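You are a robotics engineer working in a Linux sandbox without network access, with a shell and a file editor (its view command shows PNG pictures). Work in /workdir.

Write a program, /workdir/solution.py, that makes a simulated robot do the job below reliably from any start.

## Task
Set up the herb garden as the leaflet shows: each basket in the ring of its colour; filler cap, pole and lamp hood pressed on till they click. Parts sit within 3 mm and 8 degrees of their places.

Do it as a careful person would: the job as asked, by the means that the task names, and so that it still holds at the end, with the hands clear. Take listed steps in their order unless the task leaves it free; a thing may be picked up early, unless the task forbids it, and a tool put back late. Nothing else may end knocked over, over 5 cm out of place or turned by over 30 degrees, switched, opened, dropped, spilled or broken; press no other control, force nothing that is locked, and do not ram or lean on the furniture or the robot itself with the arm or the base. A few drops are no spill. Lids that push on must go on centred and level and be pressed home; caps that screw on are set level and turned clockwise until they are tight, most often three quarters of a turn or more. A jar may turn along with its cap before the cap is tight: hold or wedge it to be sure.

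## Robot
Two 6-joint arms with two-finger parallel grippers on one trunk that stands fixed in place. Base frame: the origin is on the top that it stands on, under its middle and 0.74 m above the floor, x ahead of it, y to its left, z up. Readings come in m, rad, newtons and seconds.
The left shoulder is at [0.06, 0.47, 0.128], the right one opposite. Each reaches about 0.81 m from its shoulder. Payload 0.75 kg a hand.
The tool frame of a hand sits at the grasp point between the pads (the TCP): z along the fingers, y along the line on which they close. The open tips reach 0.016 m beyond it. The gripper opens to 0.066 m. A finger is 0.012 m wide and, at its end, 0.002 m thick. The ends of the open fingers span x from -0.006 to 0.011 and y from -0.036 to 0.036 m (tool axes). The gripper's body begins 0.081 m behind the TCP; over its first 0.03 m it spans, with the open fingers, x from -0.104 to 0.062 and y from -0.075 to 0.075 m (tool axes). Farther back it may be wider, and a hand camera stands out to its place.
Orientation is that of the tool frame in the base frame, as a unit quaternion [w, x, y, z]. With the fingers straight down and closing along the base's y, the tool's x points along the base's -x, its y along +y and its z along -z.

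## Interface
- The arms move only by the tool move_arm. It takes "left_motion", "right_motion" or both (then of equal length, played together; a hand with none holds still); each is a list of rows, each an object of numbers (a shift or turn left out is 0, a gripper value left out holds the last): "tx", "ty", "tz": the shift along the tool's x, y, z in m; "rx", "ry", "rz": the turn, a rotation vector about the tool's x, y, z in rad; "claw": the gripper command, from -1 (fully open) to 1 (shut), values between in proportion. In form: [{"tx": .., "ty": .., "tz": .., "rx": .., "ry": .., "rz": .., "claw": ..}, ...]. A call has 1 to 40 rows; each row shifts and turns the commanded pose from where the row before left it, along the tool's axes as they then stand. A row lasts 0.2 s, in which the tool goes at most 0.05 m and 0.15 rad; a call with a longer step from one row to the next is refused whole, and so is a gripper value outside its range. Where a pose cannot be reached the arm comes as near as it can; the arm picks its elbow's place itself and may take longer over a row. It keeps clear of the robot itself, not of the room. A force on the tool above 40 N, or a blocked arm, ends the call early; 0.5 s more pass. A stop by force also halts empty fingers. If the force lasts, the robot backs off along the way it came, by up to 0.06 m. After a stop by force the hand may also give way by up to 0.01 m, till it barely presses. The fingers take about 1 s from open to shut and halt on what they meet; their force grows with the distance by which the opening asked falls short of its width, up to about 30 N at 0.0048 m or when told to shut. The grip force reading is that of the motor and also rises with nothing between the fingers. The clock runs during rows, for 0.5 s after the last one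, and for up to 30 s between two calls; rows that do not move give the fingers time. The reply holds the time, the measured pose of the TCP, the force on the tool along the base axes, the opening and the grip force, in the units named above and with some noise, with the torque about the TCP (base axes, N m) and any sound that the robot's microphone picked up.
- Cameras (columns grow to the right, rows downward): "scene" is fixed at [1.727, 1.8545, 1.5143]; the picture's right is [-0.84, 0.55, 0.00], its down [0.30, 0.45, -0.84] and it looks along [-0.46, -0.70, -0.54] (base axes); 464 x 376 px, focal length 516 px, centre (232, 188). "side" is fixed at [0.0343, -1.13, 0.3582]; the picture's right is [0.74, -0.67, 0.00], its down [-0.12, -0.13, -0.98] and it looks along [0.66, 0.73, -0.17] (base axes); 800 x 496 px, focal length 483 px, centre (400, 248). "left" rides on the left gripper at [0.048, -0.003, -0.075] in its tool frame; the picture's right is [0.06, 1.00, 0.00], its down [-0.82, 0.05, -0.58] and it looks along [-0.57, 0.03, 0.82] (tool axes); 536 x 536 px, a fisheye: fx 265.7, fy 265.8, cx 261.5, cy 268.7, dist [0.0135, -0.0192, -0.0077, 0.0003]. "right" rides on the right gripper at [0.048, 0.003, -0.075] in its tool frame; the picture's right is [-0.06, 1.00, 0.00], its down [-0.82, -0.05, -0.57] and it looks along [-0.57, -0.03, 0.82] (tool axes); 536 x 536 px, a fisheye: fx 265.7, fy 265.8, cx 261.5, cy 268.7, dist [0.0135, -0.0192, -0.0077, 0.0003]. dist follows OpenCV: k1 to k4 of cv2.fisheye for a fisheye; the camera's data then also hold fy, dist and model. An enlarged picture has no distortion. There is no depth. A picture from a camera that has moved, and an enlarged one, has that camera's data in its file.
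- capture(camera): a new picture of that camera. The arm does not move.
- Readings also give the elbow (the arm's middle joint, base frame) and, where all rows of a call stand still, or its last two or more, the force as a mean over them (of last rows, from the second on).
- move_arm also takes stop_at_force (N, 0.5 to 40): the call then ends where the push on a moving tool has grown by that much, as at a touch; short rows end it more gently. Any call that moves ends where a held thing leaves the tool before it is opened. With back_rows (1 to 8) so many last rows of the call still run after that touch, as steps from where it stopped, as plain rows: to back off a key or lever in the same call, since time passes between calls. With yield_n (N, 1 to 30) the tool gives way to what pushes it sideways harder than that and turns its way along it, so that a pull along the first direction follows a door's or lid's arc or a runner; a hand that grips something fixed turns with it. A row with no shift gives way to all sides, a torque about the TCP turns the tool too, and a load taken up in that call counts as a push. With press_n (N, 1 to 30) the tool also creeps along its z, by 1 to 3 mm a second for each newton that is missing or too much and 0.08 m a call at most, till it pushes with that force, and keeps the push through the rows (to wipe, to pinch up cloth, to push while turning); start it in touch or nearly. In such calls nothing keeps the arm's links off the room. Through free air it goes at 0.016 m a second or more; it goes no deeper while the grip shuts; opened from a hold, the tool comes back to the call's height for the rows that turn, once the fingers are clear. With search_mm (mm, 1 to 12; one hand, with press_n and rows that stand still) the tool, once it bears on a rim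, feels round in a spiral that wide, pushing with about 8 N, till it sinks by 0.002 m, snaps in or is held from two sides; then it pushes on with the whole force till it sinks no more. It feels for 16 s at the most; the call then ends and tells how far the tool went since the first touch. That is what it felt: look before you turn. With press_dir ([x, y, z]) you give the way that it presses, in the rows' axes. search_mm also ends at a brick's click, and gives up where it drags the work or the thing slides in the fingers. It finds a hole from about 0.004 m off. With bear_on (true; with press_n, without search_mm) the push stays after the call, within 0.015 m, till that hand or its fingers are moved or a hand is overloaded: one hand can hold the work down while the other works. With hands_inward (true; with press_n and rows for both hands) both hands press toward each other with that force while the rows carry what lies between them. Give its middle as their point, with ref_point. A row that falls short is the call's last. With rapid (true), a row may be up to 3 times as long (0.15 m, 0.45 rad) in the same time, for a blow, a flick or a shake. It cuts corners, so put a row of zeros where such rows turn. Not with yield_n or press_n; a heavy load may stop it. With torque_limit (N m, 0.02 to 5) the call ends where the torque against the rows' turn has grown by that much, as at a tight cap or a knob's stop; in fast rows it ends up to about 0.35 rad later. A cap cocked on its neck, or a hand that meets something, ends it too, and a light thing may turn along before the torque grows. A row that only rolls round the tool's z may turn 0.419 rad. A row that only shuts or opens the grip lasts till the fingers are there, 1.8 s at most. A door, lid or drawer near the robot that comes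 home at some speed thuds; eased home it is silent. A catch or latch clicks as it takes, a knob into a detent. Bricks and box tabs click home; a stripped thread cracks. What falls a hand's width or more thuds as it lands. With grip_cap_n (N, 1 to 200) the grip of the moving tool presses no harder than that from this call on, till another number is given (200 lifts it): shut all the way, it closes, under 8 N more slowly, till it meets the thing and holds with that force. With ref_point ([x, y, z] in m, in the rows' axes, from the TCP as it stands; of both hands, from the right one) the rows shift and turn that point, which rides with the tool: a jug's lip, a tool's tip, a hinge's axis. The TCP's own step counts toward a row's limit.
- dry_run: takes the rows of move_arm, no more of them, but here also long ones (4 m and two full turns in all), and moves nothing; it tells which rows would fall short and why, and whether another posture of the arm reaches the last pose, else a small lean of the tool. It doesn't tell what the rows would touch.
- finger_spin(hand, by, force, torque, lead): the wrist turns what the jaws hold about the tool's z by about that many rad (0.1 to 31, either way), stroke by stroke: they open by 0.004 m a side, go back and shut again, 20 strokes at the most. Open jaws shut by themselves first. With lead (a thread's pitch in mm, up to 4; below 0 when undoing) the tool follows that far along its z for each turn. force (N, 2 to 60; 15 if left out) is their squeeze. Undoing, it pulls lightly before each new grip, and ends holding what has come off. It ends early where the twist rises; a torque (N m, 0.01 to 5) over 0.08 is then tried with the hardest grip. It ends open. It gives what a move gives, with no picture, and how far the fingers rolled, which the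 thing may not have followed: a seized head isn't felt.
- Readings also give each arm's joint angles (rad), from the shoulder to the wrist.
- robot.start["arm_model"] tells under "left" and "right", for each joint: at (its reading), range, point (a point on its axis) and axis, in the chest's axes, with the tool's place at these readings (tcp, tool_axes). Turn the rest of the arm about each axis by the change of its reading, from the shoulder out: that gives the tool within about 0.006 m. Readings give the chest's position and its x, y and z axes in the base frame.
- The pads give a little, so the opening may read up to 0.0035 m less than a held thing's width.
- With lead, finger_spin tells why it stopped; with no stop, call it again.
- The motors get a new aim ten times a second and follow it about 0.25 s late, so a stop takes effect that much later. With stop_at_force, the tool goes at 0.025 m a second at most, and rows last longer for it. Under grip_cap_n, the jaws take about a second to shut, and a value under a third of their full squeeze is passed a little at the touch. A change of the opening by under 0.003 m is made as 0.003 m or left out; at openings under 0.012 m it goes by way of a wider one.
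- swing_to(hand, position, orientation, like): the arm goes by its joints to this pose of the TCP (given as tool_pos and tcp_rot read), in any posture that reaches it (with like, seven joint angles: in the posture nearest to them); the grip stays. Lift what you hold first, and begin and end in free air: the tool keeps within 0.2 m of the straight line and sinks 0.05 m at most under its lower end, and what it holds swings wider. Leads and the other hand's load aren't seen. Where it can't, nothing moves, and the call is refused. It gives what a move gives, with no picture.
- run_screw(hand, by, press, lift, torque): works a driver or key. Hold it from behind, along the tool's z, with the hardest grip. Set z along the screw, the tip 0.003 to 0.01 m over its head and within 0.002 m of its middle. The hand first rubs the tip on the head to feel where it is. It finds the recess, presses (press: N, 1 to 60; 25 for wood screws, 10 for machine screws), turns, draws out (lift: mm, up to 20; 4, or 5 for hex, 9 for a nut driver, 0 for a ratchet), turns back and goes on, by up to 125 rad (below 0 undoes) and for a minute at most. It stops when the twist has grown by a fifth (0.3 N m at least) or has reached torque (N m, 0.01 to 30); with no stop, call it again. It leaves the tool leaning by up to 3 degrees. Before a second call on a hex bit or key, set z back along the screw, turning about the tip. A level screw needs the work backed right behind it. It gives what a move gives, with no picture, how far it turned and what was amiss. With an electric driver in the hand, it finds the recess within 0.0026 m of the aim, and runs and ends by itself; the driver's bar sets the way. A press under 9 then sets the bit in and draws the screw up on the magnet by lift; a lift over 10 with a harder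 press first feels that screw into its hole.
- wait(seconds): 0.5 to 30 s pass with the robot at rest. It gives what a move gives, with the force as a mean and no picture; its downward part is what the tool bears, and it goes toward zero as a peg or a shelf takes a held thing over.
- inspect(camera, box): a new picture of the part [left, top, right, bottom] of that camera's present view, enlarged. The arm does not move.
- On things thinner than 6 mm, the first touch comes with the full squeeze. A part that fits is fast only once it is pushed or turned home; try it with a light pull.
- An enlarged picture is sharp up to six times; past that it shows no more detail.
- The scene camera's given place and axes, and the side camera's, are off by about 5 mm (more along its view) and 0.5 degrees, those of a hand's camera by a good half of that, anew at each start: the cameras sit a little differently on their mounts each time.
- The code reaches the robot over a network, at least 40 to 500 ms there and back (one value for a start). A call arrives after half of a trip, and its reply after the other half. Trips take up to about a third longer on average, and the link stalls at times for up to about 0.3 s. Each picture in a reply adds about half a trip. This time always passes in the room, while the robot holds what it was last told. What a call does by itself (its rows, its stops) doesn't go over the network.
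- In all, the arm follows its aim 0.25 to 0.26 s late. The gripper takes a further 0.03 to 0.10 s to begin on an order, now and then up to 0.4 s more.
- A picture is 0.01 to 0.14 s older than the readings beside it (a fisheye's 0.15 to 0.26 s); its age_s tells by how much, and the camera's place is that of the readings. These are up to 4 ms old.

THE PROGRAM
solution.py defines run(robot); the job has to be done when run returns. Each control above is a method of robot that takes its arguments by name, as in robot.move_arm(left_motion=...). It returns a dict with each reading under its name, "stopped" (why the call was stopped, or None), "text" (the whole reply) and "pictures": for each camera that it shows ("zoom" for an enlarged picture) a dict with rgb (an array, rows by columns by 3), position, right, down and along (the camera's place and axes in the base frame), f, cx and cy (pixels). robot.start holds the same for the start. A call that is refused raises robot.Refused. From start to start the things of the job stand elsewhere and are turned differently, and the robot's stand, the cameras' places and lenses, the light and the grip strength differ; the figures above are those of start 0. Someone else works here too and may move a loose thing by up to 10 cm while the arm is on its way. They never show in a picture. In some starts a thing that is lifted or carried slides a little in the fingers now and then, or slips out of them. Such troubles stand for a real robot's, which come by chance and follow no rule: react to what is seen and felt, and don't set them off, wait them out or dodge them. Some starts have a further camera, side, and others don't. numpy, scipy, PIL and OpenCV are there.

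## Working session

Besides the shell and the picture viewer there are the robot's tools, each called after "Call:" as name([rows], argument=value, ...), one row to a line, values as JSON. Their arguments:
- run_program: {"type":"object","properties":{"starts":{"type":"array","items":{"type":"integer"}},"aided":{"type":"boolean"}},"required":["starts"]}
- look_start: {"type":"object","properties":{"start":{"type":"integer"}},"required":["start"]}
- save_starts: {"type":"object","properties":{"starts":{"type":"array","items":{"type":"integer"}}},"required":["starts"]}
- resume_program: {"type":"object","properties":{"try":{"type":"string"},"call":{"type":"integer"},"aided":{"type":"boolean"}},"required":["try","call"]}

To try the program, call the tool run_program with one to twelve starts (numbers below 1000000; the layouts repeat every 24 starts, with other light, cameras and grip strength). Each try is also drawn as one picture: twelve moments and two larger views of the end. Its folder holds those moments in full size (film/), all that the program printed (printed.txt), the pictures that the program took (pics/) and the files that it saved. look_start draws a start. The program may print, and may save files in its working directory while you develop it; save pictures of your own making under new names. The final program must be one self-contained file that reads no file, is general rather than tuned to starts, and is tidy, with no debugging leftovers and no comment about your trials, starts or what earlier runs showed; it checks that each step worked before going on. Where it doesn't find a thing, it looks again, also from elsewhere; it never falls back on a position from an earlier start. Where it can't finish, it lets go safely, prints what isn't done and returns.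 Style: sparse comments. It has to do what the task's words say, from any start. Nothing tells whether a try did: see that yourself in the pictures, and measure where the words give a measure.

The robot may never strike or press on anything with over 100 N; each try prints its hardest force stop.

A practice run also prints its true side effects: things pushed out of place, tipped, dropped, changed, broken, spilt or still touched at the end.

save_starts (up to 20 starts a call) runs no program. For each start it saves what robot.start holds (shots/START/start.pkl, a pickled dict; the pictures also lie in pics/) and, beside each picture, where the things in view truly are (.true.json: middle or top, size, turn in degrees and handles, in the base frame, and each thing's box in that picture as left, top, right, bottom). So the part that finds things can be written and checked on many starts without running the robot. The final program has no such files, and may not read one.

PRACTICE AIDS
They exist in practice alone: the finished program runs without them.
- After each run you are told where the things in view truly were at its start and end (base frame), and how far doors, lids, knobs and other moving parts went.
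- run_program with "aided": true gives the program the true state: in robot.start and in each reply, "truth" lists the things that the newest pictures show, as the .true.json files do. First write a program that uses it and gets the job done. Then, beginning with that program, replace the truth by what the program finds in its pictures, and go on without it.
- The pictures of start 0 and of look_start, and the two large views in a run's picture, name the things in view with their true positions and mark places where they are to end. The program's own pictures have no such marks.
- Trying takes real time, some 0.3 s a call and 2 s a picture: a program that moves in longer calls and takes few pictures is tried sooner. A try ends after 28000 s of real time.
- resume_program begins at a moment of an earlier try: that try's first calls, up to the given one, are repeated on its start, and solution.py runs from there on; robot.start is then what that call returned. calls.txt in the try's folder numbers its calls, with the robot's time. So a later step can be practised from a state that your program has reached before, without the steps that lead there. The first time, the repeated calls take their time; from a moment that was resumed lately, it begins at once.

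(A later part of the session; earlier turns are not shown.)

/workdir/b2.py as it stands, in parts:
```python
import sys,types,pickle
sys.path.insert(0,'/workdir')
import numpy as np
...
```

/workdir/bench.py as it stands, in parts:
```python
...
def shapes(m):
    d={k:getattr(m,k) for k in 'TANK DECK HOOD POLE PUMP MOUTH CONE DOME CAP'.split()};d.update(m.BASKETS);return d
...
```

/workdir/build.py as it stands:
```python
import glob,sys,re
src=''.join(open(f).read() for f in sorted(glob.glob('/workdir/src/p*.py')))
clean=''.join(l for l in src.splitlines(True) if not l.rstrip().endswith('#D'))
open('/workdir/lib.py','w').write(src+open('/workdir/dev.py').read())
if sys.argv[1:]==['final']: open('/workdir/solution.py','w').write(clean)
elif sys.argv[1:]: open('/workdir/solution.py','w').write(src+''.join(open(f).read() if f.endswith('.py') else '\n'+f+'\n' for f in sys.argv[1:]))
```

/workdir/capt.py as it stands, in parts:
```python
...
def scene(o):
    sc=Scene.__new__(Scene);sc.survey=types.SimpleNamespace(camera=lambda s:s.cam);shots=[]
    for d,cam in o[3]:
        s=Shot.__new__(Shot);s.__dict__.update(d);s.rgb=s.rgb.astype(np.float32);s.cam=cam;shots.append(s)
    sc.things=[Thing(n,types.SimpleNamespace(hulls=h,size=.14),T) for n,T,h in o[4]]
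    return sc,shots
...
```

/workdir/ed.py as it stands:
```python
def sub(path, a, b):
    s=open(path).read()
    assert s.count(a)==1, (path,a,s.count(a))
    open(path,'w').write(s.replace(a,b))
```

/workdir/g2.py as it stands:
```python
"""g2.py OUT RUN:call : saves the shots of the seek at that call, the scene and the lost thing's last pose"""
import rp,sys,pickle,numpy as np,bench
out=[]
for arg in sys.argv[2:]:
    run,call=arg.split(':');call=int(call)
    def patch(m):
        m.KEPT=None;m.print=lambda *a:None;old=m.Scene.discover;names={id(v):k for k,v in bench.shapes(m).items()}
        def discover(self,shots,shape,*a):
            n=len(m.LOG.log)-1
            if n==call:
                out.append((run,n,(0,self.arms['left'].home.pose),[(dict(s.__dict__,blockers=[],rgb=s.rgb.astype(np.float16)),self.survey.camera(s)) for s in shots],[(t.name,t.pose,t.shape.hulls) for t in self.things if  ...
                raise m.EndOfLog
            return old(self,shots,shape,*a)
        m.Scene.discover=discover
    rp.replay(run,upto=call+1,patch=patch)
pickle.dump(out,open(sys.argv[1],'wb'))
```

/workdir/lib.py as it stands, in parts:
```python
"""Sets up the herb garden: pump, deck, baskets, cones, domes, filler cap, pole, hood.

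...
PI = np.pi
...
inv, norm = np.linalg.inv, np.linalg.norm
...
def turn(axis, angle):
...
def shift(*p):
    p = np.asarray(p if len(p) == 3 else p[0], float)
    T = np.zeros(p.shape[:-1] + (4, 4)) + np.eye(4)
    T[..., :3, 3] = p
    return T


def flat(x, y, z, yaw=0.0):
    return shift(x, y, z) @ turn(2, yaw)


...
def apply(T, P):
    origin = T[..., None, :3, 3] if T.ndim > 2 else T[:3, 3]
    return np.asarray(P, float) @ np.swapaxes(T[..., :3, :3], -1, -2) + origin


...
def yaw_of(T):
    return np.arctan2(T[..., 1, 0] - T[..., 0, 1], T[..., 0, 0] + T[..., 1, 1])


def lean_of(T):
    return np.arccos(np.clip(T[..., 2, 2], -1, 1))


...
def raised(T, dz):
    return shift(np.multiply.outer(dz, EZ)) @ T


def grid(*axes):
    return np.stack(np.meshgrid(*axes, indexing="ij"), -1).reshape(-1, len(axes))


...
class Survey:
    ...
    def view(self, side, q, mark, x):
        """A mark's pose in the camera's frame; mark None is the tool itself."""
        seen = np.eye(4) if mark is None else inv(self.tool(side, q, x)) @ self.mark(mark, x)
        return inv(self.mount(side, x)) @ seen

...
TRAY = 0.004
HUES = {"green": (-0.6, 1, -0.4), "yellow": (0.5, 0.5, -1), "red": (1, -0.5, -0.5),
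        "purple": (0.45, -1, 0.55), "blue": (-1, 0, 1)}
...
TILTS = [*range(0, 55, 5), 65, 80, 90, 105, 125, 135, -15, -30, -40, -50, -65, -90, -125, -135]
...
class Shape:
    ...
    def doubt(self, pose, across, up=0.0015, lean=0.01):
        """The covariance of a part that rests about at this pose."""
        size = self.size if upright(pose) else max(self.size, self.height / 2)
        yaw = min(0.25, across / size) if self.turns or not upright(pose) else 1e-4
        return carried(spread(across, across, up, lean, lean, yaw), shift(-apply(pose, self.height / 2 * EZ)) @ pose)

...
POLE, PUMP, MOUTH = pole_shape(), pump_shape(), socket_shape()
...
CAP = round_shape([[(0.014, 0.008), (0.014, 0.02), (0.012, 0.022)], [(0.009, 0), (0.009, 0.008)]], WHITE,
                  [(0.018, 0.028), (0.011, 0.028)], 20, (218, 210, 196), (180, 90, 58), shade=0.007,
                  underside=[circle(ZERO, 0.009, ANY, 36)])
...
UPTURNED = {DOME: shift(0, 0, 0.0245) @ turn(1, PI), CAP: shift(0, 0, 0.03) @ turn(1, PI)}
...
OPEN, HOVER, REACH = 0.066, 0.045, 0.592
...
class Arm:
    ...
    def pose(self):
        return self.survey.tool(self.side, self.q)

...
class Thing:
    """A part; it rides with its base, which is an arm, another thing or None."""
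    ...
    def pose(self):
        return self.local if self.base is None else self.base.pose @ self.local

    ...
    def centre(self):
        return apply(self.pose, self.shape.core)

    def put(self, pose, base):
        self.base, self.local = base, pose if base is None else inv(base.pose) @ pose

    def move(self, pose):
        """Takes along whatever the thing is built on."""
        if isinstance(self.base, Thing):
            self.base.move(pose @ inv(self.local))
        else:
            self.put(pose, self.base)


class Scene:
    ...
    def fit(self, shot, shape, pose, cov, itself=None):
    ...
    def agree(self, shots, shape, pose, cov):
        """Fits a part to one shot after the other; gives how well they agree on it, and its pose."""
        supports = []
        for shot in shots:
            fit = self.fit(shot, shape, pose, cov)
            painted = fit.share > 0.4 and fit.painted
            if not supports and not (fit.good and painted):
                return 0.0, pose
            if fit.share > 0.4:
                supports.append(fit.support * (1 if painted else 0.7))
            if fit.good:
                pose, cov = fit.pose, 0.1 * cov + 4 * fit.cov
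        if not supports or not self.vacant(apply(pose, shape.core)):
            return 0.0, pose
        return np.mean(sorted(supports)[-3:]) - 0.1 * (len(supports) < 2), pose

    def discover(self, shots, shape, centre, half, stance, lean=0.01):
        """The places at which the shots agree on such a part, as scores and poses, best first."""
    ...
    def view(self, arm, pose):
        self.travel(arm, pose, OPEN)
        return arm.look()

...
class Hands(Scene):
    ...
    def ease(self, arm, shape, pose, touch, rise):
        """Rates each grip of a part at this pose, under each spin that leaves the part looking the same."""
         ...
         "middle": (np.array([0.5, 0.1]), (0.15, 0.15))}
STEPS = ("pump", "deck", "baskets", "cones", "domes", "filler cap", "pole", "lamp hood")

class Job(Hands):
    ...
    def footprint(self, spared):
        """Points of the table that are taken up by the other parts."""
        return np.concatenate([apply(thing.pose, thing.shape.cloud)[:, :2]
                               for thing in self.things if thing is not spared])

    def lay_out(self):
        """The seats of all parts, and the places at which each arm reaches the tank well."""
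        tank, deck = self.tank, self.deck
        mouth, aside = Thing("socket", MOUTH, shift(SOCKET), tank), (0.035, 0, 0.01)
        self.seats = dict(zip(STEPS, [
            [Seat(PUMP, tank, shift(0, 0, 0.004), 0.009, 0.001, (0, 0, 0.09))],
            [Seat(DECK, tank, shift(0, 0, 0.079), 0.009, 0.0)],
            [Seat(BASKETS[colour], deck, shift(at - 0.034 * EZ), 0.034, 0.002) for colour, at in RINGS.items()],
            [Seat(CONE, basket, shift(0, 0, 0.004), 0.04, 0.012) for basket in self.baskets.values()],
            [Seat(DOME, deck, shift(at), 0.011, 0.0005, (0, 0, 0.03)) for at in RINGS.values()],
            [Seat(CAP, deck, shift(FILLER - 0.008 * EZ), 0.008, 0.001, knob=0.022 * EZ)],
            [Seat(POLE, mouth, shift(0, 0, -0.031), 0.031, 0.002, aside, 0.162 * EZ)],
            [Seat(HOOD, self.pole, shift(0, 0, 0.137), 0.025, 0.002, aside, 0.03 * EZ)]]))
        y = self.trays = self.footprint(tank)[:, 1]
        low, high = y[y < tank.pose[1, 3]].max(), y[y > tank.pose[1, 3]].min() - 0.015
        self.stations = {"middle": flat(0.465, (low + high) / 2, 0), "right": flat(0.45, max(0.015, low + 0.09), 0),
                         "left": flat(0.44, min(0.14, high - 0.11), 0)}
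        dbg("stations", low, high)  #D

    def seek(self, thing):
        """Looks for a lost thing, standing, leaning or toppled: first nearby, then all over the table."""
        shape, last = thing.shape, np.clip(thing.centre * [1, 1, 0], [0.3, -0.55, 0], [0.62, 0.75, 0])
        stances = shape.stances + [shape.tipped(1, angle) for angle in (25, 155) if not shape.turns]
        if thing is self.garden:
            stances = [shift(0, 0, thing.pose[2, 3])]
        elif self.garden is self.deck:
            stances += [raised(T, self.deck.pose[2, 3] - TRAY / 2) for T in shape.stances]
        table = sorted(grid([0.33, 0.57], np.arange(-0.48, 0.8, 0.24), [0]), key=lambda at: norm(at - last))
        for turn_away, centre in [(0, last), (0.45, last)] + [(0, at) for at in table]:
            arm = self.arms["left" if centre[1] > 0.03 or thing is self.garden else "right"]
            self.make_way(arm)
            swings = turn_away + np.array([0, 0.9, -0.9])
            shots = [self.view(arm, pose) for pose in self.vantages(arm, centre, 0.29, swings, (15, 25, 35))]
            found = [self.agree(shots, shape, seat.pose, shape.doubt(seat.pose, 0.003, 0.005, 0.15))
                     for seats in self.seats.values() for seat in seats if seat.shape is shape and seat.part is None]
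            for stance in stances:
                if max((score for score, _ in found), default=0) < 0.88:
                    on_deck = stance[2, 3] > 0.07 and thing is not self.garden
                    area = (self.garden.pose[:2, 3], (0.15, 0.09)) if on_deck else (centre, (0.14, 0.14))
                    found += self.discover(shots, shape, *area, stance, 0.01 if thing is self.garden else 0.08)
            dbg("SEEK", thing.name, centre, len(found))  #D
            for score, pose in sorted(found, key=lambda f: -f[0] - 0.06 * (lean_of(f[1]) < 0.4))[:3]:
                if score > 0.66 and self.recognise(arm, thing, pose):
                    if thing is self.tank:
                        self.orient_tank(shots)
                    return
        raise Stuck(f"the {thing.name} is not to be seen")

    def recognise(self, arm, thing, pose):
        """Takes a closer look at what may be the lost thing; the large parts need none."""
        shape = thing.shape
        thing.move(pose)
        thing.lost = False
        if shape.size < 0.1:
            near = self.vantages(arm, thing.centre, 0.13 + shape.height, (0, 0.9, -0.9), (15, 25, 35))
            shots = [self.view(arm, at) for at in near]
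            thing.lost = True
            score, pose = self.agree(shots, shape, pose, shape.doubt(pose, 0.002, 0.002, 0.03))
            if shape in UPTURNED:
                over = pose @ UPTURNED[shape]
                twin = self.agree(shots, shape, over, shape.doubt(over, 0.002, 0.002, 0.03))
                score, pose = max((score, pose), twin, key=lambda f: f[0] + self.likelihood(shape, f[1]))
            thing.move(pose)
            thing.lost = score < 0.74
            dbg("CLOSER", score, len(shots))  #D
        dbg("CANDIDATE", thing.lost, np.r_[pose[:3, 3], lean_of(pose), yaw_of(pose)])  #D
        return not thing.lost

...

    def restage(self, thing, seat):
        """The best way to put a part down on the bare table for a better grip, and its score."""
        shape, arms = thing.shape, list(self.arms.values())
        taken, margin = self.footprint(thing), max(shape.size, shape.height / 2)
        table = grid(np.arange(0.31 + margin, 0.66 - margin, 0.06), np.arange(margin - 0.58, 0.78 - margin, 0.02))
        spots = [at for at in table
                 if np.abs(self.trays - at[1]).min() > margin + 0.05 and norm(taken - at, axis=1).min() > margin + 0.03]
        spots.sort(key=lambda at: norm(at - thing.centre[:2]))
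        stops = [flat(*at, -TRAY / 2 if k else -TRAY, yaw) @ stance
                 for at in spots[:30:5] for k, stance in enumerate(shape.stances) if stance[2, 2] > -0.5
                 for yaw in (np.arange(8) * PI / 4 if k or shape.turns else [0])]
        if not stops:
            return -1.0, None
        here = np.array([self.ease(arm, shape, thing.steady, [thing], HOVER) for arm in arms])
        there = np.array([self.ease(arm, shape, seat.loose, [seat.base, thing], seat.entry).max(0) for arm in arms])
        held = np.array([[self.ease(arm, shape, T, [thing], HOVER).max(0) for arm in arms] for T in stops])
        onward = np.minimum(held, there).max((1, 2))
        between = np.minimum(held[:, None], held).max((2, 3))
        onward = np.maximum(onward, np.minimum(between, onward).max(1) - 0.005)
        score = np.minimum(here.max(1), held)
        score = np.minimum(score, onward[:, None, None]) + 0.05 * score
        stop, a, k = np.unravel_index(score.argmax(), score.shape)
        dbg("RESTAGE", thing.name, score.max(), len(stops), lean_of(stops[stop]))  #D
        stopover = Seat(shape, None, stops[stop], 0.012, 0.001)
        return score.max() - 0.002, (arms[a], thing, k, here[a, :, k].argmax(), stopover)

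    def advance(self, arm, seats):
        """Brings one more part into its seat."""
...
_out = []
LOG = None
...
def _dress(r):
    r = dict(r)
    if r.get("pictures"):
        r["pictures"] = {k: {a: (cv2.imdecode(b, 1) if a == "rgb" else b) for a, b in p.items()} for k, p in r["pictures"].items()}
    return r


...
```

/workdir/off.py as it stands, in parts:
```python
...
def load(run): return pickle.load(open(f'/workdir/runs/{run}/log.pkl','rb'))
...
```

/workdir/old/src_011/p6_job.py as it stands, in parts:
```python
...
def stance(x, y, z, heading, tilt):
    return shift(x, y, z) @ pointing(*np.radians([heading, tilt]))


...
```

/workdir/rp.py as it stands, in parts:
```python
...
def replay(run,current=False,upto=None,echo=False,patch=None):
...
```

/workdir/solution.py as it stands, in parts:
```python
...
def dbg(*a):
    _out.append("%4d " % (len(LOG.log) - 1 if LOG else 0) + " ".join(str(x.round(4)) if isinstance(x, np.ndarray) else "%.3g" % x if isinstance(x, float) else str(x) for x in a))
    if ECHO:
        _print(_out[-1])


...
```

```bash
cd /workdir && export OMP_NUM_THREADS=1 && cat > /tmp/t1.py <<'E'
import sys;sys.path.insert(0,'/workdir')
import pickle,time,capt,off
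from lib import *
o=pickle.load(open('/tmp/s66.pkl','rb'))[0]
sc,shots=capt.scene(o);H=o[2][1];print(H[:3,3],yaw_of(H))
def rep(tag,r):
    s,Q=r;print(tag,'%.2f'%s,Q[:3,3].round(4),'lean %.2f yaw %.2f'%(lean_of(Q),yaw_of(Q)),[round(float(sc.fit(x,POLE,Q,POLE.doubt(Q,.001)).support),2) for x in shots])
t=time.time()
for up in (0,.01,.02):
  for lean in (.1,.2):
    T=raised(H,up)
    for k in range(3):
        rep(f'up {up} lean {lean} first {k}',sc.agree(shots[k:]+shots[:k],POLE,T,POLE.doubt(T,.006,.008,lean)))
print(time.time()-t)
for up,lean in ((0,.08),(.02,.08),(.02,.15)):
    t=time.time();f=sc.discover(shots,POLE,H[:2,3],(.14,.14),raised(POLE.stances[0],up),lean);print(up,lean,[(round(s,2),Q[:3,3].round(3),round(lean_of(Q),2)) for s,Q in f],time.time()-t)
E
python3 /tmp/t1.py
```

```text
[0.5209 0.5162 0.0037] 1.6537643764143406
up 0 lean 0.1 first 0 0.96 [0.5232 0.5179 0.0146] lean 0.28 yaw 1.68 [0.99, 0.97, 0.98]
up 0 lean 0.1 first 1 0.97 [0.5232 0.5168 0.0139] lean 0.28 yaw 1.67 [0.96, 0.97, 0.99]
up 0 lean 0.1 first 2 0.91 [0.5233 0.5159 0.014 ] lean 0.28 yaw 1.64 [0.96, 0.97, 0.98]
up 0 lean 0.2 first 0 0.97 [0.5232 0.5179 0.0147] lean 0.28 yaw 1.68 [0.99, 0.97, 0.98]
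up 0 lean 0.2 first 1 0.97 [0.5231 0.5168 0.0138] lean 0.28 yaw 1.67 [0.96, 0.96, 0.99]
up 0 lean 0.2 first 2 0.91 [0.5233 0.516  0.0141] lean 0.28 yaw 1.65 [0.96, 0.96, 0.98]
up 0.01 lean 0.1 first 0 0.97 [0.5232 0.5179 0.0146] lean 0.28 yaw 1.68 [0.99, 0.97, 0.98]
up 0.01 lean 0.1 first 1 0.97 [0.5232 0.5168 0.0139] lean 0.28 yaw 1.67 [0.96, 0.97, 0.99]
up 0.01 lean 0.1 first 2 0.92 [0.5233 0.516  0.0141] lean 0.28 yaw 1.65 [0.96, 0.96, 0.98]
up 0.01 lean 0.2 first 0 0.97 [0.5232 0.518  0.0147] lean 0.28 yaw 1.68 [0.99, 0.97, 0.98]
up 0.01 lean 0.2 first 1 0.97 [0.5231 0.5168 0.0138] lean 0.28 yaw 1.67 [0.96, 0.96, 0.99]
up 0.01 lean 0.2 first 2 0.92 [0.5233 0.5161 0.0141] lean 0.28 yaw 1.65 [0.96, 0.96, 0.97]
up 0.02 lean 0.1 first 0 0.00 [0.5209 0.5162 0.0237] lean 0.00 yaw 1.65 [0.36, 0.25, 0.16]
up 0.02 lean 0.1 first 1 0.97 [0.5232 0.5168 0.0139] lean 0.28 yaw 1.67 [0.96, 0.97, 0.99]
up 0.02 lean 0.1 first 2 0.96 [0.5233 0.5162 0.0142] lean 0.28 yaw 1.65 [0.96, 0.95, 0.97]
up 0.02 lean 0.2 first 0 0.97 [0.5232 0.518  0.0147] lean 0.28 yaw 1.68 [0.99, 0.97, 0.98]
up 0.02 lean 0.2 first 1 0.96 [0.5231 0.5167 0.0138] lean 0.28 yaw 1.67 [0.96, 0.96, 0.99]
up 0.02 lean 0.2 first 2 0.97 [0.5233 0.5162 0.0142] lean 0.28 yaw 1.65 [0.96, 0.95, 0.97]
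2.771261215209961
0 0.08 [] 6.440582513809204
0.02 0.08 [] 7.509851694107056
0.02 0.15 [] 7.2095746994018555
```

```bash
cd /workdir && export OMP_NUM_THREADS=1 && cat > g3.py <<'E'
"""g3.py OUT RUN[:call] : pickles the job's state (no pictures) at the end of a run's log, for planning tests with lib"""
import rp,sys,pickle,bench,numpy as np
run,_,call=sys.argv[2].partition(':')
def patch(m): m.KEPT=None;m.print=lambda *a:None
m,job=rp.replay(run,upto=int(call) if call else None,patch=patch)
names={id(v):k for k,v in bench.shapes(m).items()}
sv=job.survey
S=dict(sv=dict(sv.__dict__),q={h:a.q for h,a in job.arms.items()},trays=job.trays,stations=job.stations,undone=job.undone,
 things=[(t.name,names[id(t.shape)],t.pose,t.lost,None if t.base is None else t.base.name if hasattr(t.base,'name') else 'arm') for t in job.things],
 start=m.LOG.log[0][2])
pickle.dump(S,open(sys.argv[1],'wb'))
E
cat > st.py <<'E'
import pickle,types,lib,bench
from lib import *
def load(f):
    S=pickle.load(open(f,'rb'));sh=bench.shapes(lib)
    job=Job(types.SimpleNamespace(start=lib._dress(S['start'])));job.survey.__dict__.update(S['sv'])
    for h,a in job.arms.items(): a.q=S['q'][h]
    job.things=[Thing(n,sh[k],T) for n,k,T,l,b in S['things']];by={t.name:t for t in job.things}
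    job.tank,job.deck,job.hood,job.pole=by['tank'],by['deck'],by['lamp hood'],by['pole']
    job.baskets={c:by[c+' basket'] for c in HUES}
    for t,(n,k,T,l,b) in zip(job.things,S['things']):
        t.lost=l
        if b in by: t.put(T,by[b])
    job.lay_out();job.trays,job.stations,job.undone=S['trays'],S['stations'],S['undone']
    return job
E
(timeout 550 python3 g3.py /tmp/j64.pkl 022_start64 & timeout 550 python3 g3.py /tmp/j61.pkl 022_start61:1076; wait); cat > /tmp/t2.py <<'E'
import sys;sys.path.insert(0,'/workdir')
import st
from lib import *
job=st.load('/tmp/j64.pkl');arm=job.arms['left'];p=job.pole;seat=job.seats['pole'][0]
print(p.pose.round(3))
n=len(TILTS)
def tab(tag,s):
    print(tag,{(('w22','w14')[k//n],TILTS[k%n]):round(float(v*1e3),1) for k,v in enumerate(s) if v>-.01})
tab('here',job.ease(arm,POLE,p.steady,[p],HOVER).max(0))
tab('there',job.ease(arm,POLE,seat.loose,[seat.base,p],seat.entry).max(0))
for k in (1,2):
  for yaw in range(0,360,45):
    T=flat(.45,.69,-TRAY/2,np.radians(yaw))@POLE.stances[k]
    tab(f'held {k} axis {T[:2,2].round(1)}',job.ease(arm,POLE,T,[p],HOVER).max(0))
E
python3 /tmp/t2.py
```

```text
ended: Stuck('there is no way to take the pole')
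[[-0.028  0.138  0.99   0.519]
 [ 1.     0.002  0.028  0.549]
 [ 0.002  0.99  -0.138  0.036]
 [ 0.     0.     0.     1.   ]]
here {('w22', 105): 9.6, ('w22', 125): 10.7, ('w22', 135): 5.7, ('w22', -135): 2.3}
there {('w22', 0): 11.4, ('w22', 5): 11.2, ('w22', 10): 11.0, ('w22', 15): 10.8, ('w22', 20): 10.6, ('w22', 25): 10.3, ('w22', 30): 10.1, ('w22', 35): 9.9, ('w22', 40): 9.7, ('w22', 45): 9.5, ('w22', 50): 9.3, ('w22', -15): 10.9, ('w22', -30): 9.9, ('w22', -40): 9.6, ('w22', -50): 9.4, ('w14', 0): 11.6, ('w14', 5): 11.4, ('w14', 10): 11.2, ('w14', 15): 11.0, ('w14', 20): 10.8, ('w14', 25): 10.5, ('w14', 30): 10.3, ('w14', 35): 10.1, ('w14', 40): 9.9, ('w14', 45): 9.6, ('w14', 50): 9.4, ('w14', -15): 10.6, ('w14', -30): 9.7, ('w14', -40): 9.5, ('w14', -50): 9.3}
held 1 axis [ 0. -1.] {('w22', 50): -9.5, ('w22', 65): 4.1, ('w22', 80): 5.2, ('w22', 90): 6.3, ('w22', 105): 4.9, ('w22', 125): 3.9, ('w22', 135): 3.9, ('w22', -50): 3.9, ('w22', -65): 4.4, ('w22', -90): 6.6, ('w22', -125): 3.8, ('w22', -135): -5.0}
held 1 axis [ 0.7 -0.7] {('w22', 65): 4.2, ('w22', 80): 5.4, ('w22', 90): 6.6, ('w22', 105): 5.0, ('w22', 125): 4.0, ('w22', 135): 3.9, ('w22', -50): 3.9, ('w22', -65): 4.3, ('w22', -90): 6.3, ('w22', -125): 3.7, ('w22', -135): -5.1}
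held 1 axis [ 1. -0.] {('w22', 65): 3.7, ('w22', 80): 5.6, ('w22', 90): 6.8, ('w22', 105): 5.3, ('w22', 125): 4.2, ('w22', 135): 4.0, ('w22', -65): 3.8, ('w22', -90): 6.1, ('w22', -125): 3.6, ('w22', -135): -5.1}
held 1 axis [0.7 0.7] {('w22', 65): 3.3, ('w22', 80): 5.6, ('w22', 90): 6.9, ('w22', 105): 5.3, ('w22', 125): 4.2, ('w22', 135): 3.9, ('w22', -90): 6.1, ('w22', -125): 3.5, ('w22', -135): -5.1}
held 1 axis [0. 1.] {('w22', 45): -5.5, ('w22', 50): 3.7, ('w22', 65): 4.2, ('w22', 80): 5.5, ('w22', 90): 6.7, ('w22', 105): 5.1, ('w22', 125): 4.1, ('w22', 135): 3.9, ('w22', -40): 3.4, ('w22', -50): 3.9, ('w22', -65): 4.2, ('w22', -90): 6.3, ('w22', -125): 3.7, ('w22', -135): -5.1}
held 1 axis [-0.7  0.7] {('w22', 45): -5.1, ('w22', 50): 3.6, ('w22', 65): 4.1, ('w22', 80): 5.3, ('w22', 90): 6.4, ('w22', 105): 4.9, ('w22', 125): 4.0, ('w22', 135): 3.9, ('w22', -40): 4.0, ('w22', -50): 3.9, ('w22', -65): 4.4, ('w22', -90): 6.5, ('w22', -125): 3.8, ('w22', -135): -5.1}
held 1 axis [-1.  0.] {('w22', 45): -5.1, ('w22', 50): 3.6, ('w22', 65): 4.0, ('w22', 80): 5.0, ('w22', 90): 6.1, ('w22', 105): 4.7, ('w22', 125): 3.9, ('w22', 135): 3.8, ('w22', -40): 3.9, ('w22', -50): 4.0, ('w22', -65): 4.5, ('w22', -90): 6.8, ('w22', -125): 3.9, ('w22', -135): -4.9}
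held 1 axis [-0.7 -0.7] {('w22', 45): -5.0, ('w22', 50): 3.6, ('w22', 65): 3.9, ('w22', 80): 5.0, ('w22', 90): 6.1, ('w22', -40): 3.9, ('w22', -50): 3.9, ('w22', -65): 4.6, ('w22', -90): 6.9, ('w22', -125): 3.9, ('w22', -135): -4.9}
held 2 axis [1. 0.] {('w14', 65): 6.8, ('w14', 80): 9.4, ('w14', 90): 10.8, ('w14', 105): 8.9, ('w14', 125): 7.5, ('w14', 135): 7.1, ('w14', -65): 6.6, ('w14', -90): 9.6, ('w14', -125): 6.8, ('w14', -135): -0.2}
held 2 axis [0.7 0.7] {('w14', 65): 6.1, ('w14', 80): 9.4, ('w14', 90): 10.9, ('w14', 105): 9.1, ('w14', 125): 7.6, ('w14', 135): 7.0, ('w14', -90): 9.5, ('w14', -125): 6.7, ('w14', -135): -0.2}
held 2 axis [0. 1.] {('w14', 45): -0.2, ('w14', 50): 7.0, ('w14', 65): 7.7, ('w14', 80): 9.2, ('w14', 90): 10.5, ('w14', 105): 8.7, ('w14', 125): 7.3, ('w14', 135): 7.0, ('w14', -40): 6.0, ('w14', -50): 7.0, ('w14', -65): 7.5, ('w14', -90): 9.9, ('w14', -125): 7.0, ('w14', -135): -0.2}
held 2 axis [-0.7  0.7] {('w14', 45): -0.2, ('w14', 50): 6.9, ('w14', 65): 7.6, ('w14', 80): 8.8, ('w14', 90): 10.1, ('w14', 105): 8.3, ('w14', 125): 7.1, ('w14', 135): 6.9, ('w14', -40): 7.0, ('w14', -50): 7.1, ('w14', -65): 7.7, ('w14', -90): 10.3, ('w14', -125): 7.1, ('w14', -135): -0.2}
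held 2 axis [-1.  0.] {('w14', 45): -0.2, ('w14', 50): 6.9, ('w14', 65): 7.3, ('w14', 80): 8.5, ('w14', 90): 9.7, ('w14', 105): 8.1, ('w14', 125): 6.9, ('w14', 135): 6.8, ('w14', -40): 6.9, ('w14', -50): 7.1, ('w14', -65): 8.0, ('w14', -90): 10.7, ('w14', -125): 7.3, ('w14', -135): -0.2}
held 2 axis [-0.7 -0.7] {('w14', 45): -0.2, ('w14', 50): 6.9, ('w14', 65): 7.2, ('w14', 80): 8.3, ('w14', 90): 9.6, ('w14', -40): 6.8, ('w14', -50): 7.1, ('w14', -65): 8.1, ('w14', -90): 10.8, ('w14', -125): 7.4, ('w14', -135): -0.2}
held 2 axis [-0. -1.] {('w14', 50): -4.7, ('w14', 65): 7.5, ('w14', 80): 8.8, ('w14', 90): 10.0, ('w14', 105): 8.3, ('w14', 125): 7.1, ('w14', 135): 6.9, ('w14', -40): -7.0, ('w14', -50): 7.1, ('w14', -65): 7.7, ('w14', -90): 10.4, ('w14', -125): 7.2, ('w14', -135): -0.2}
held 2 axis [ 0.7 -0.7] {('w14', 65): 7.7, ('w14', 80): 9.1, ('w14', 90): 10.4, ('w14', 105): 8.6, ('w14', 125): 7.3, ('w14', 135): 7.0, ('w14', -40): -7.6, ('w14', -50): 6.3, ('w14', -65): 7.5, ('w14', -90): 10.0, ('w14', -125): 7.0, ('w14', -135): -0.2}
```

```bash
cd /workdir && export OMP_NUM_THREADS=1 && cp -r src old/src_022 && python3 - <<'E'
from ed import sub
p='src/p7_job.py'
sub(p,'''    def restage(self, thing, seat):
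        """The best way to put a part down on the bare table for a better grip, and its score."""
        shape, arms = thing.shape, list(self.arms.values())
        taken, margin = self.footprint(thing), max(shape.size, shape.height / 2)
        table = grid(np.arange(0.31 + margin, 0.66 - margin, 0.06), np.arange(margin - 0.58, 0.78 - margin, 0.02))
        spots = [at for at in table
                 if np.abs(self.trays - at[1]).min() > margin + 0.05 and norm(taken - at, axis=1).min() > margin + 0.03]
        spots.sort(key=lambda at: norm(at - thing.centre[:2]))
        stops = [flat(*at, -TRAY / 2 if k else -TRAY, yaw) @ stance
                 for at in spots[:30:5] for k, stance in enumerate(shape.stances) if stance[2, 2] > -0.5
                 for yaw in (np.arange(8) * PI / 4 if k or shape.turns else [0])]
        if not stops:
''','''    def stopovers(self, thing, pose):
        """A few places nearby at which a part in this pose has room on the bare table."""
        taken, extent = self.footprint(thing), apply(pose, thing.shape.cloud)[:, :2]
        low, high = extent.min(0), extent.max(0)
        table = grid(*map(np.arange, TABLE[0] - low, TABLE[1] - high, (0.06, 0.02)))
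        spots = [at for at in table
                 if not ((self.trays > at[1] + low[1] - 0.05) & (self.trays < at[1] + high[1] + 0.05)).any()
                 and not ((taken > at + low - 0.03) & (taken < at + high + 0.03)).all(1).any()]
        spots.sort(key=lambda at: norm(at - thing.centre[:2]))
        return [shift(*at, 0) @ pose for at in spots[:30:5]]

    def restage(self, thing, seat):
        """The best way to put a part down on the bare table for a better grip, and its score."""
        shape, arms = thing.shape, list(self.arms.values())
        stops = [stop for k, stance in enumerate(shape.stances) if stance[2, 2] > -0.5
                 for yaw in (np.arange(8) * PI / 4 if k or shape.turns else [0])
                 for stop in self.stopovers(thing, flat(0, 0, -TRAY / 2 if k else -TRAY, yaw) @ stance)]
        if not stops:
''')
sub(p,'''STEPS = ("pump",''','''TABLE = np.array([[0.31, -0.58], [0.66, 0.78]])
STEPS = ("pump",''')
sub(p,'''        table = sorted(grid([0.33, 0.57]''','''        places = [*itertools.chain(*self.seats.values()), *(arm.home for arm in self.arms.values() if arm.home)]
        table = sorted(grid([0.33, 0.57]''')
sub(p,'''            found = [self.agree(shots, shape, seat.pose, shape.doubt(seat.pose, 0.003, 0.005, 0.15))
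                     for seats in self.seats.values() for seat in seats if seat.shape is shape and seat.part is None]
''','''            found = [self.agree(shots, shape, seat.pose, shape.doubt(seat.pose, 0.004, 0.006, 0.15))
                     for seat in places if seat.shape is shape and seat.part is None]
''')
sub(p,'self.recognise(arm, thing, pose):\n                    if thing is self.tank','self.recognise(arm, thing, pose, shots):\n                    if thing is self.tank')
sub(p,'def recognise(self, arm, thing, pose):','def recognise(self, arm, thing, pose, far):')
sub(p,'shots = [self.view(arm, at) for at in near]\n','shots = [self.view(arm, at) for at in near] + far[len(near):]\n')
p='src/p5_scene.py'
sub(p,'''            painted = fit.share > 0.4 and fit.painted
            if not supports and not (fit.good and painted):
                return 0.0, pose
            if fit.share > 0.4:
                supports.append(fit.support * (1 if painted else 0.7))
            if fit.good:
''','''            if fit.share > 0.4:
                if not supports and not (fit.good and fit.painted):
                    return 0.0, pose
                supports.append(fit.support * (1 if fit.painted else 0.7))
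            if fit.good and supports:
''')
E
python3 build.py && cat > /tmp/t3.py <<'E'
import sys;sys.path.insert(0,'/workdir')
import st,lib,time,pickle,capt
from lib import *
class Got(Exception): pass
def plan(job,step,n=4):
    def carry(arm,thing,k,spin,seat):
        print('  carry',arm.side,thing.name,'lean %d'%np.degrees(lean_of(thing.pose)),thing.centre.round(3),'grip',k,TILTS[k%len(TILTS)],'->',seat.pose[:3,3].round(3),'axis',seat.pose[:3,2].round(1),lib._out[-1][5:60])
        if seat.base: seat.part=thing
        thing.put(seat.pose,seat.base);raise Got
    job.carry=carry;seats=job.seats[step]
    for i in range(n):
        if seats[0].part: break
        t=time.time()
        try: job.advance(job.arms['left'],seats)
        except Got: print('   %.1fs'%(time.time()-t))
        except Stuck as e: print('  ',e,lib._out[-3:]);break
job=st.load('/tmp/j64.pkl');plan(job,'pole')
job=st.load('/tmp/j61.pkl');cap=job.things[-1];cap.lost=False;cap.move(flat(.5953,.5323,.026)@turn(1,PI));print(job.pole.pose[:3,3]);plan(job,'filler cap')
o=pickle.load(open('/tmp/s66.pkl','rb'))[0];sc,shots=capt.scene(o);H=o[2][1]
s,Q=sc.agree(shots,POLE,H,POLE.doubt(H,.004,.006,.15));print(s,Q[:3,3],lean_of(Q))
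o=pickle.load(open('/tmp/s61.pkl','rb'))[0];sc,shots=capt.scene(o);H=flat(.5953,.5323,.0269)@turn(1,PI)
for T in (H,H@UPTURNED[CAP]):
    s,Q=sc.agree(shots,CAP,T,CAP.doubt(T,.002,.002,.03));print(s,Q[:3,3],lean_of(Q))
E
python3 /tmp/t3.py; sed -n '940,948p' runs/022_start64/calls.txt | cut -c1-120; grep -A12 "INJECT pole" runs/022_start64/dbg.txt | cut -c1-120
```

```text
  carry left pole lean 97 [0.587 0.551 0.027] grip 14 105 -> [0.652 0.691 0.007] axis [-1.  0.  0.] RESTAGE pole 0.00427 116 1.57
   2.3s
  carry left pole lean 90 [0.583 0.691 0.007] grip 20 -50 -> [0.437 0.212 0.044] axis [0. 0. 1.]   choose left 0.00314
   0.0s
[0.5517 0.5252 0.0028]
  carry left filler cap lean 180 [0.595 0.532 0.011] grip 27 10 -> [0.436 0.626 0.014] axis [0.7 0.7 0. ] RESTAGE filler cap 0.00297 102 1.57
   12.2s
  carry left filler cap lean 90 [0.447 0.637 0.014] grip 10 50 -> [0.543 0.167 0.071] axis [0. 0. 1.]   choose left 0.00494
   0.2s
0.9669977863606473 [0.5232 0.518  0.0146] 0.2802763147608121
0.7483388704318936 [0.5956 0.5322 0.0266] 3.1291663126342035
0.7311188811188811 [ 0.5951  0.5319 -0.0024] 0.016490380600760877
940 1481.5 s move_arm
941 1483.2 s move_arm
942 1484.4 s move_arm
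943 1485.6 s move_arm
944 1487.1 s move_arm
945 1488.9 s wait
946 1490.5 s move_arm
947 1491.6 s swing_to
948 1493.2 s move_arm
 942 INJECT pole 0.035
 944 SETBACK the pole has slipped
 949   travel [0.4423 0.5414 0.1973] -0.005 (0, 0)
 953   travel [0.4749 0.4916 0.1973] -0.005 (0, 0)
 957   travel [0.4611 0.5978 0.1973] -0.005 (0, 0)
 960   found 0.807 [0.5205 0.5481 0.0374] 92.6 1.72
 960 SEEK pole [0.5101 0.5502 0.    ] 2
 961   travel [0.5193 0.5432 0.2263] -0.005 (0, 0)
 965   travel [0.5511 0.492  0.2263] -0.005 (0, 0)
 969   travel [0.5397 0.5999 0.2263] -0.005 (0, 0)
 972 CLOSER 0.874 3
 972 CANDIDATE False [0.5187 0.5492 0.036  1.709  1.601 ]
 972   choose left -1.89
```

```bash
cd /workdir && export OMP_NUM_THREADS=1 && tail -3 old/022.py | cut -c1-200; grep -n "^DROPS" old/022.py; cat stock.py
cat > rs.py <<'E'
"""rs.py RUN CALL : dev solution that replays RUN with its own code up to CALL and goes on live with the current methods, no more injection"""
import sys,re,glob,ast
run,call=sys.argv[1],int(sys.argv[2])
old=open(f'/workdir/runs/{run}/solution.py').read()
new=''.join(open(f).read() for f in sorted(glob.glob('/workdir/src/p*.py')))
tree=ast.parse(new);L=new.splitlines(True);ot=ast.parse(old)
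seg=lambda n:''.join(L[(n.decorator_list[0].lineno if getattr(n,'decorator_list',0) else n.lineno)-1:n.end_lineno])
oldnames={t.id for n in ot.body if isinstance(n,ast.Assign) for t in n.targets if isinstance(t,ast.Name)}
out=old+'\n'
for n in tree.body:
    if isinstance(n,ast.Assign) and isinstance(n.targets[0],ast.Name) and n.targets[0].id not in oldnames: out+=seg(n)
names=[n.name for n in tree.body if isinstance(n,ast.ClassDef) and n.name in('Arm','Scene','Hands','Job','Seat','Thing','Shape')]
for n in tree.body:
    if isinstance(n,ast.ClassDef) and n.name in names:
        out+=f'\nclass _New{n.name}:\n'+''.join(seg(f)+'\n' for f in n.body if isinstance(f,ast.FunctionDef) and f.name!='__init__')
out+=f'''
RESUME=('/workdir/runs/{run}/log.pkl',{call})
_ch=Job.clear_hands
def _swap(self):
    if len(LOG.log)>{call}:
        for k in {names}:
            for a,v in vars(globals()['_New'+k]).items():
                if not a.startswith('__'): setattr(globals()[k],a,v)
        dbg("SWAPPED")
    _ch(self)
Job.clear_hands=_swap
'''
open('/workdir/solution.py','w').write(out)
E
python3 rs.py 022_start64 944 && python3 -c "
import ast;ast.parse(open('/workdir/solution.py').read());print('ok')"
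```

```text
Hands.grasp = _faulty

DROPS, CHANCE, HEIGHT, ASIDE = dict(cap=1, pole=1, basket=2, pump=1, hood=1), 0.85, (0.035, 0.05), 0.006
1934:DROPS, CHANCE, HEIGHT, ASIDE = dict(cap=1, pole=1, basket=2, pump=1, hood=1), 0.85, (0.035, 0.05), 0.006
"""stock(run): (job, shots per side) right after take_stock, rebuilt with the current lib from the run's pictures"""
import rp,off,pickle,os
from lib import *
def stock(run,work=None):
    S=[]
    def patch(m):
        m.KEPT=None;m.Scene.travel=lambda self,arm,goal,gap=None:None;m.print=lambda *a:None
        def look(self):
            log=m.LOG
            while log.old[len(log.log)][0]!='capture':
                e=log.old[len(log.log)];log.log.append(e)
                if not isinstance(e[2],str) and 'clock' in e[2]: last=e[2]
            self.hear(last);shot=m.Shot(log.capture()['pictures'][self.side]);shot.side,shot.q,shot.gap=self.side,self.q,self.gap
            S.append(shot.behind([apply(inv(self.survey.mount(self.side)),s) for s in finger_solids(self.gap)]));return S[-1]
        m.Arm.look=look;m.Job.work=m.Job.take_stock
        if work: work(m)
    m,job=rp.replay(run,True,patch=patch)
    return m,job,S
ok
```

```bash
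cd /workdir && export OMP_NUM_THREADS=1 && python3 - <<'E'
from ed import sub
sub('rs.py','''run,call=sys.argv[1],int(sys.argv[2])
''','''pairs=[(a.split(':')[0],int(a.split(':')[1])) for a in sys.argv[1:]];run=pairs[0][0]
import off
marks=[(r,c,off.load(r)[c][2]['left_tool_pos']) for r,c in pairs];marks=[(r,c,[float(x) for x in p]) for r,c,p in marks]
''')
sub('rs.py','''RESUME=('/workdir/runs/{run}/log.pkl',{call})
''','''_run=run
def run(robot):
    global RESUME
    r,c,p=min({marks},key=lambda m:norm(np.array(m[2])-robot.start["left_tool_pos"]))
    print("resumes",r,c,norm(np.array(p)-robot.start["left_tool_pos"]))
    RESUME=('/workdir/runs/%s/log.pkl'%r,c)
    _run(robot)
''')
sub('rs.py','if len(LOG.log)>{call}:','if len(LOG.log)>RESUME[1]:')
E
python3 rs.py 022_start64:944 022_start66:1044 022_start61:1050 && tail -22 solution.py | cut -c1-220 && cp solution.py old/023.py
```

```text
        for step in STEPS[4:]:
            self.carry_out(step, "left", "left")
        self.last_look(self.arms["left"])
        print("The herb garden is set up; filler cap, pole and lamp hood have clicked.")


_run=run
def run(robot):
    global RESUME
    r,c,p=min([('022_start64', 944, [0.5152, 0.5522, 0.1739]), ('022_start66', 1044, [0.5358, 0.5116, 0.1835]), ('022_start61', 1050, [0.6327, 0.5096, 0.0632])],key=lambda m:norm(np.array(m[2])-robot.start["left_tool_pos
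    print("resumes",r,c,norm(np.array(p)-robot.start["left_tool_pos"]))
    RESUME=('/workdir/runs/%s/log.pkl'%r,c)
    _run(robot)
_ch=Job.clear_hands
def _swap(self):
    if len(LOG.log)>RESUME[1]:
        for k in ['Shape', 'Arm', 'Thing', 'Scene', 'Seat', 'Hands', 'Job']:
            for a,v in vars(globals()['_New'+k]).items():
                if not a.startswith('__'): setattr(globals()[k],a,v)
        dbg("SWAPPED")
    _ch(self)
Job.clear_hands=_swap
```

Call:
resume_program(try="022_start64", call=944, aided=true)

```text
start 64: the program ran to its end; ended at 2268 s after 485 calls; force stops 0; side effects: none; picture: runs/023_start64/film.png
truly, at the start (base frame, m): herb garden tank middle [0.473, 0.118, 0.038], turned 99.0 degrees; water pump middle [0.5, 0.469, 0.025], turned 151.0 degrees; grow deck middle [0.401, -0.22, 0.018], turned 89.0 degrees; green seed basket middle [0.606, -0.224, 0.026], turned 89.0 degrees; peat cone middle [0.605, -0.282, 0.029], turned 89.0 degrees; sprouting dome middle [0.588, 0.331, 0.021], turned -3.0 degrees; yellow seed basket middle [0.53, -0.28, 0.026], turned 89.0 degrees; peat cone middle [0.553, -0.232, 0.029], turned 93.0 degrees; sprouting dome middle [0.599, 0.406, 0.021], turned 91.0 degrees; red seed basket middle [0.603, -0.34, 0.026], turned 89.0 degrees; peat cone middle [0.55, -0.329, 0.029], turned -58.0 degrees; sprouting dome middle [0.579, 0.483, 0.021], turned -167.0 degrees; purple seed basket middle [0.638, -0.105, 0.026], turned 8.0 degrees; peat cone middle [0.5, -0.214, 0.029], turned -177.0 degrees; sprouting dome middle [0.525, 0.329, 0.021], turned 91.0 degrees; blue seed basket middle [0.498, -0.148, 0.026], turned -177.0 degrees
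truly, at the end (base frame, m): herb garden tank middle [0.439, 0.149, 0.038], turned -1.0 degrees; water pump middle [0.439, 0.135, 0.025], turned -1.0 degrees; grow deck middle [0.44, 0.136, 0.081], turned -1.0 degrees; green seed basket middle [0.348, 0.109, 0.067], turned -169.0 degrees; peat cone middle [0.529, 0.107, 0.073], turned 120.0 degrees; sprouting dome middle [0.348, 0.11, 0.096], turned -31.0 degrees; yellow seed basket middle [0.439, 0.107, 0.067], turned 163.0 degrees; peat cone middle [0.347, 0.109, 0.073], turned 113.0 degrees; sprouting dome middle [0.396, 0.165, 0.096], turned 46.0 degrees; red seed basket middle [0.529, 0.106, 0.067], turned 150.0 degrees; peat cone middle [0.395, 0.166, 0.073], turned -32.0 degrees; sprouting dome middle [0.486, 0.165, 0.096], turned 100.0 degrees; purple seed basket middle [0.396, 0.166, 0.067], turned 79.0 degrees; peat cone middle [0.439, 0.107, 0.073], turned -162.0 degrees; sprouting dome middle [0.439, 0.107, 0.096], turned 64.0 degrees; blue seed basket middle [0.485, 0.165, 0.067], turned -141.0 degrees
resumes 022_start64 944 0.00029999999999998545
Trying again: the pump has slipped.
Trying again: the blue basket has slipped.
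Trying again: the red basket has slipped.
Trying again: the filler cap has slipped.
Trying again: the pole has slipped.
Trying again: the pole does not go in.
Trying again: the pole does not go in.
Trying again: the pole does not go in.
The herb garden is set up; filler cap, pole and lamp hood have clicked.
cpu 139 calls 1430
```

```bash
cd /workdir && grep -A400 SWAPPED runs/023_start64/dbg.txt | grep "carry\|SETBACK\|BLOCKED\|at place\|RESTAGE\|CANDID\|holds\|PRESSED\|gap\|fit pole" | cut -c1-140 | head -90
```

```text
 972 CANDIDATE False [0.5188 0.5489 0.036  1.7074 1.6033]
 972 RESTAGE pole 0.00427 116 1.57
 972 carry left pole [0.5188 0.5489 0.036 ] 1.71 grip 14 to [0.652 0.691 0.007]
 976   fit pole 0.943 0.933 [ 0.7  0.3 -0.1 -1.5 -1.6  0.5]
 979   fit pole 0.967 0.847 [ 0.2  0.1 -0.2 -2.3 -1.1 -1.2]
 981   gap 0.0211 0.022
 984   fit pole 0.97 0.688 [-0.8 -0.3 -0.   0.   8.2 -3.9]
 988   fit pole 1 0.688 [-0.6 -0.7  0.  -3.4  6.7 -3.2]
 991   fit pole 1 0.688 [-0.6 -0.5 -0.1 -2.7  6.3 -3.1]
 993   at place [-0.5  5.4 -0.8  0.7 -0.   4.2]
 994   at place [-0.5  5.4 -0.8  0.7 -0.   4.2]
 996   fit pole 1 0.688 [-0.5 -0.5 -0.1 -2.2  5.5 -2.2]
 996   holds [-0.5  5.4 -0.8] 0.0014 0.00514
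 996 BLOCKED pole
 999   fit pole 1 0.688 [-0.4 -0.7 -0.1 -3.8  5.2 -2.6]
1003   fit pole 1 0.688 [-0.4 -0.8 -0.  -4.6  4.8 -2.3]
1006   fit pole 1 0.688 [-0.4 -0.7 -0.  -3.9  4.7 -2.5]
1012   at place [-0.9  5.8  0.6  5.   7.5 -0. ]
1013   at place [-1.   6.   0.6  6.9  8.9 -1.3]
1015   fit pole 0.98 0.688 [-0.3 -0.6 -0.1 -3.2  3.7 -2.4]
1015   holds [-0.3  5.5  0.5] 0.0113 0.00132
1015 BLOCKED pole
1018   fit pole 1 0.688 [-0.2 -0.9 -0.1 -5.4  3.4 -2.4]
1022   fit pole 1 0.688 [-0.2 -1.1 -0.  -6.6  2.9 -2.3]
1025   fit pole 1 0.688 [-0.1 -0.9 -0.1 -5.8  2.8 -1.9]
1031   at place [-0.5  6.6 -1.1 10.6  1.7  0.5]
1032   at place [-0.6  6.7 -1.1 11.5  3.3 -0.3]
1034   fit pole 1 0.688 [-0.1 -0.8 -0.1 -5.   2.1 -1.6]
1034   holds [-0.3  5.9 -1.2] 0.0126 2.99e-05
1034 BLOCKED pole
1037   fit pole 1 0.688 [-0.  -1.1 -0.  -6.9  1.9 -2.1]
1037 SETBACK the pole does not go in
1043   fit pole 0.99 0.688 [ 0.1 -1.  -0.1 -5.8  1.1 -2.5]
1046   fit pole 1 0.688 [ 0.1 -1.  -0.1 -6.   1.  -3.4]
1051   at place [ 0.4  3.2 -0.5 -3.8 -5.4  7.2]
1051   at place [ 0.4  3.2 -0.5 -3.8 -5.4  7.2]
1053   fit pole 1 0.688 [ 0.2 -1.  -0.1 -5.9  0.6 -3.5]
1053   holds [-0.2  3.  -0.5] 0.00701 0.00707
1079 CANDIDATE False [0.5189 0.5494 0.0357 1.7046 1.572 ]
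1079 RESTAGE pole 0.00427 116 1.57
1079 carry left pole [0.5189 0.5494 0.0357] 1.7 grip 14 to [0.652 0.691 0.007]
1083   fit pole 0.964 0.92 [ 0.8  0.2 -0.1 -0.6 -1.6 -0.3]
1086   fit pole 1 0.847 [ 0.  -0.   0.1 -0.   1.6 -0.7]
1087   gap 0.0211 0.022
1090   fit pole 1 0.678 [-0.2  0.3  0.3  1.8  3.1 -3.7]
1094   fit pole 1 0.681 [-0.1 -0.1  0.2 -2.1  2.2 -3.5]
1097   fit pole 1 0.681 [-0.  -0.1  0.2 -1.9  1.8 -2.7]
1099   at place [-1.1  6.4 -0.6 -1.2  3.   1. ]
1100   at place [-1.1  6.4 -0.6 -1.2  3.   1. ]
1102   fit pole 0.99 0.678 [ 0.   0.2  0.1 -0.2  1.6 -2.6]
1102   holds [-0.8  6.7 -0.6] 0.00288 0.00112
1102 BLOCKED pole
1105   fit pole 1 0.681 [ 0.1 -0.2  0.2 -3.1  1.1 -2.2]
1109   fit pole 1 0.681 [ 0.1 -0.4  0.2 -3.8  0.8 -2.8]
1112   fit pole 1 0.681 [ 0.1 -0.2  0.2 -2.6  0.8 -2.6]
1119   at place [ 0.5  6.7  0.4  2.4 -0.9 -5.9]
1120   at place [ 0.7  6.7  0.3  2.8 -2.4 -8.2]
1122   fit pole 1 0.681 [ 0.2 -0.1  0.2 -2.1 -0.  -1.8]
1122   holds [0.5 6.6 0.3] 0.00459 0.00735
1122 BLOCKED pole
1125   fit pole 1 0.681 [ 0.3 -0.4  0.2 -4.5 -0.3 -1.9]
1129   fit pole 1 0.681 [ 0.3 -0.5  0.2 -4.7 -0.4 -2.5]
1132   fit pole 1 0.681 [ 0.3 -0.3  0.2 -3.7 -0.4 -2.3]
1137   at place [1.  6.6 0.1 0.5 0.5 5.7]
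1138   at place [ 1.   6.6 -0.   1.4  0.4  5.4]
1140   fit pole 0.99 0.681 [ 0.3 -0.2  0.2 -2.9 -0.8 -1.6]
1140   holds [ 1.1  6.6 -0. ] 0.00222 0.006
1140 BLOCKED pole
1143   fit pole 1 0.681 [ 0.4 -0.6  0.2 -5.7 -1.3 -2.2]
1143 SETBACK the pole does not go in
1149   fit pole 0.98 0.681 [ 0.4 -0.4  0.2 -3.8 -1.5 -5.3]
1152   fit pole 1 0.681 [ 0.5 -0.4  0.2 -3.7 -2.  -4.2]
1159   at place [-0.1  4.7 -1.2  1.4  2.1  5.8]
1160   at place [-0.5  0.6 -0.1 -1.5  1.8  5.1]
1162   fit pole 0.99 0.681 [ 0.5 -0.3  0.2 -2.8 -2.4 -4.6]
1162   holds [-0.4  0.6 -0.2] 0.00131 0.00453
1188 CANDIDATE False [0.5188 0.5491 0.0359 1.7102 1.5691]
1188 RESTAGE pole 0.00427 116 1.57
1188 carry left pole [0.5188 0.5491 0.0359] 1.71 grip 14 to [0.652 0.691 0.007]
1192   fit pole 0.942 0.92 [ 0.6  0.6 -0.  -3.1 -0.2  0.3]
1195   fit pole 0.967 0.847 [ 0.3 -0.3 -0.6 -4.2 -0.6 -0.9]
1198   gap 0.0211 0.022
1201   fit pole 1 0.681 [-1.8 -0.3  0.2  0.5 15.9 -4.5]
1205   fit pole 1 0.681 [-1.6 -0.7  0.2 -3.5 14.2 -0.4]
1208   fit pole 1 0.681 [-1.5 -0.6  0.1 -3.2 13.8 -0.1]
1218   at place [ -0.9   7.9  -0.8  15.2   1.  -15.3]
1219   at place [ -0.8   7.9  -0.7  15.1   0.9 -15.4]
1221   fit pole 0.99 0.681 [-1.3 -0.6  0.1 -3.2 11.9  0.9]
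1221   holds [-0.7  6.7 -0.7] 0.0152 0.0143
1221 BLOCKED pole
```

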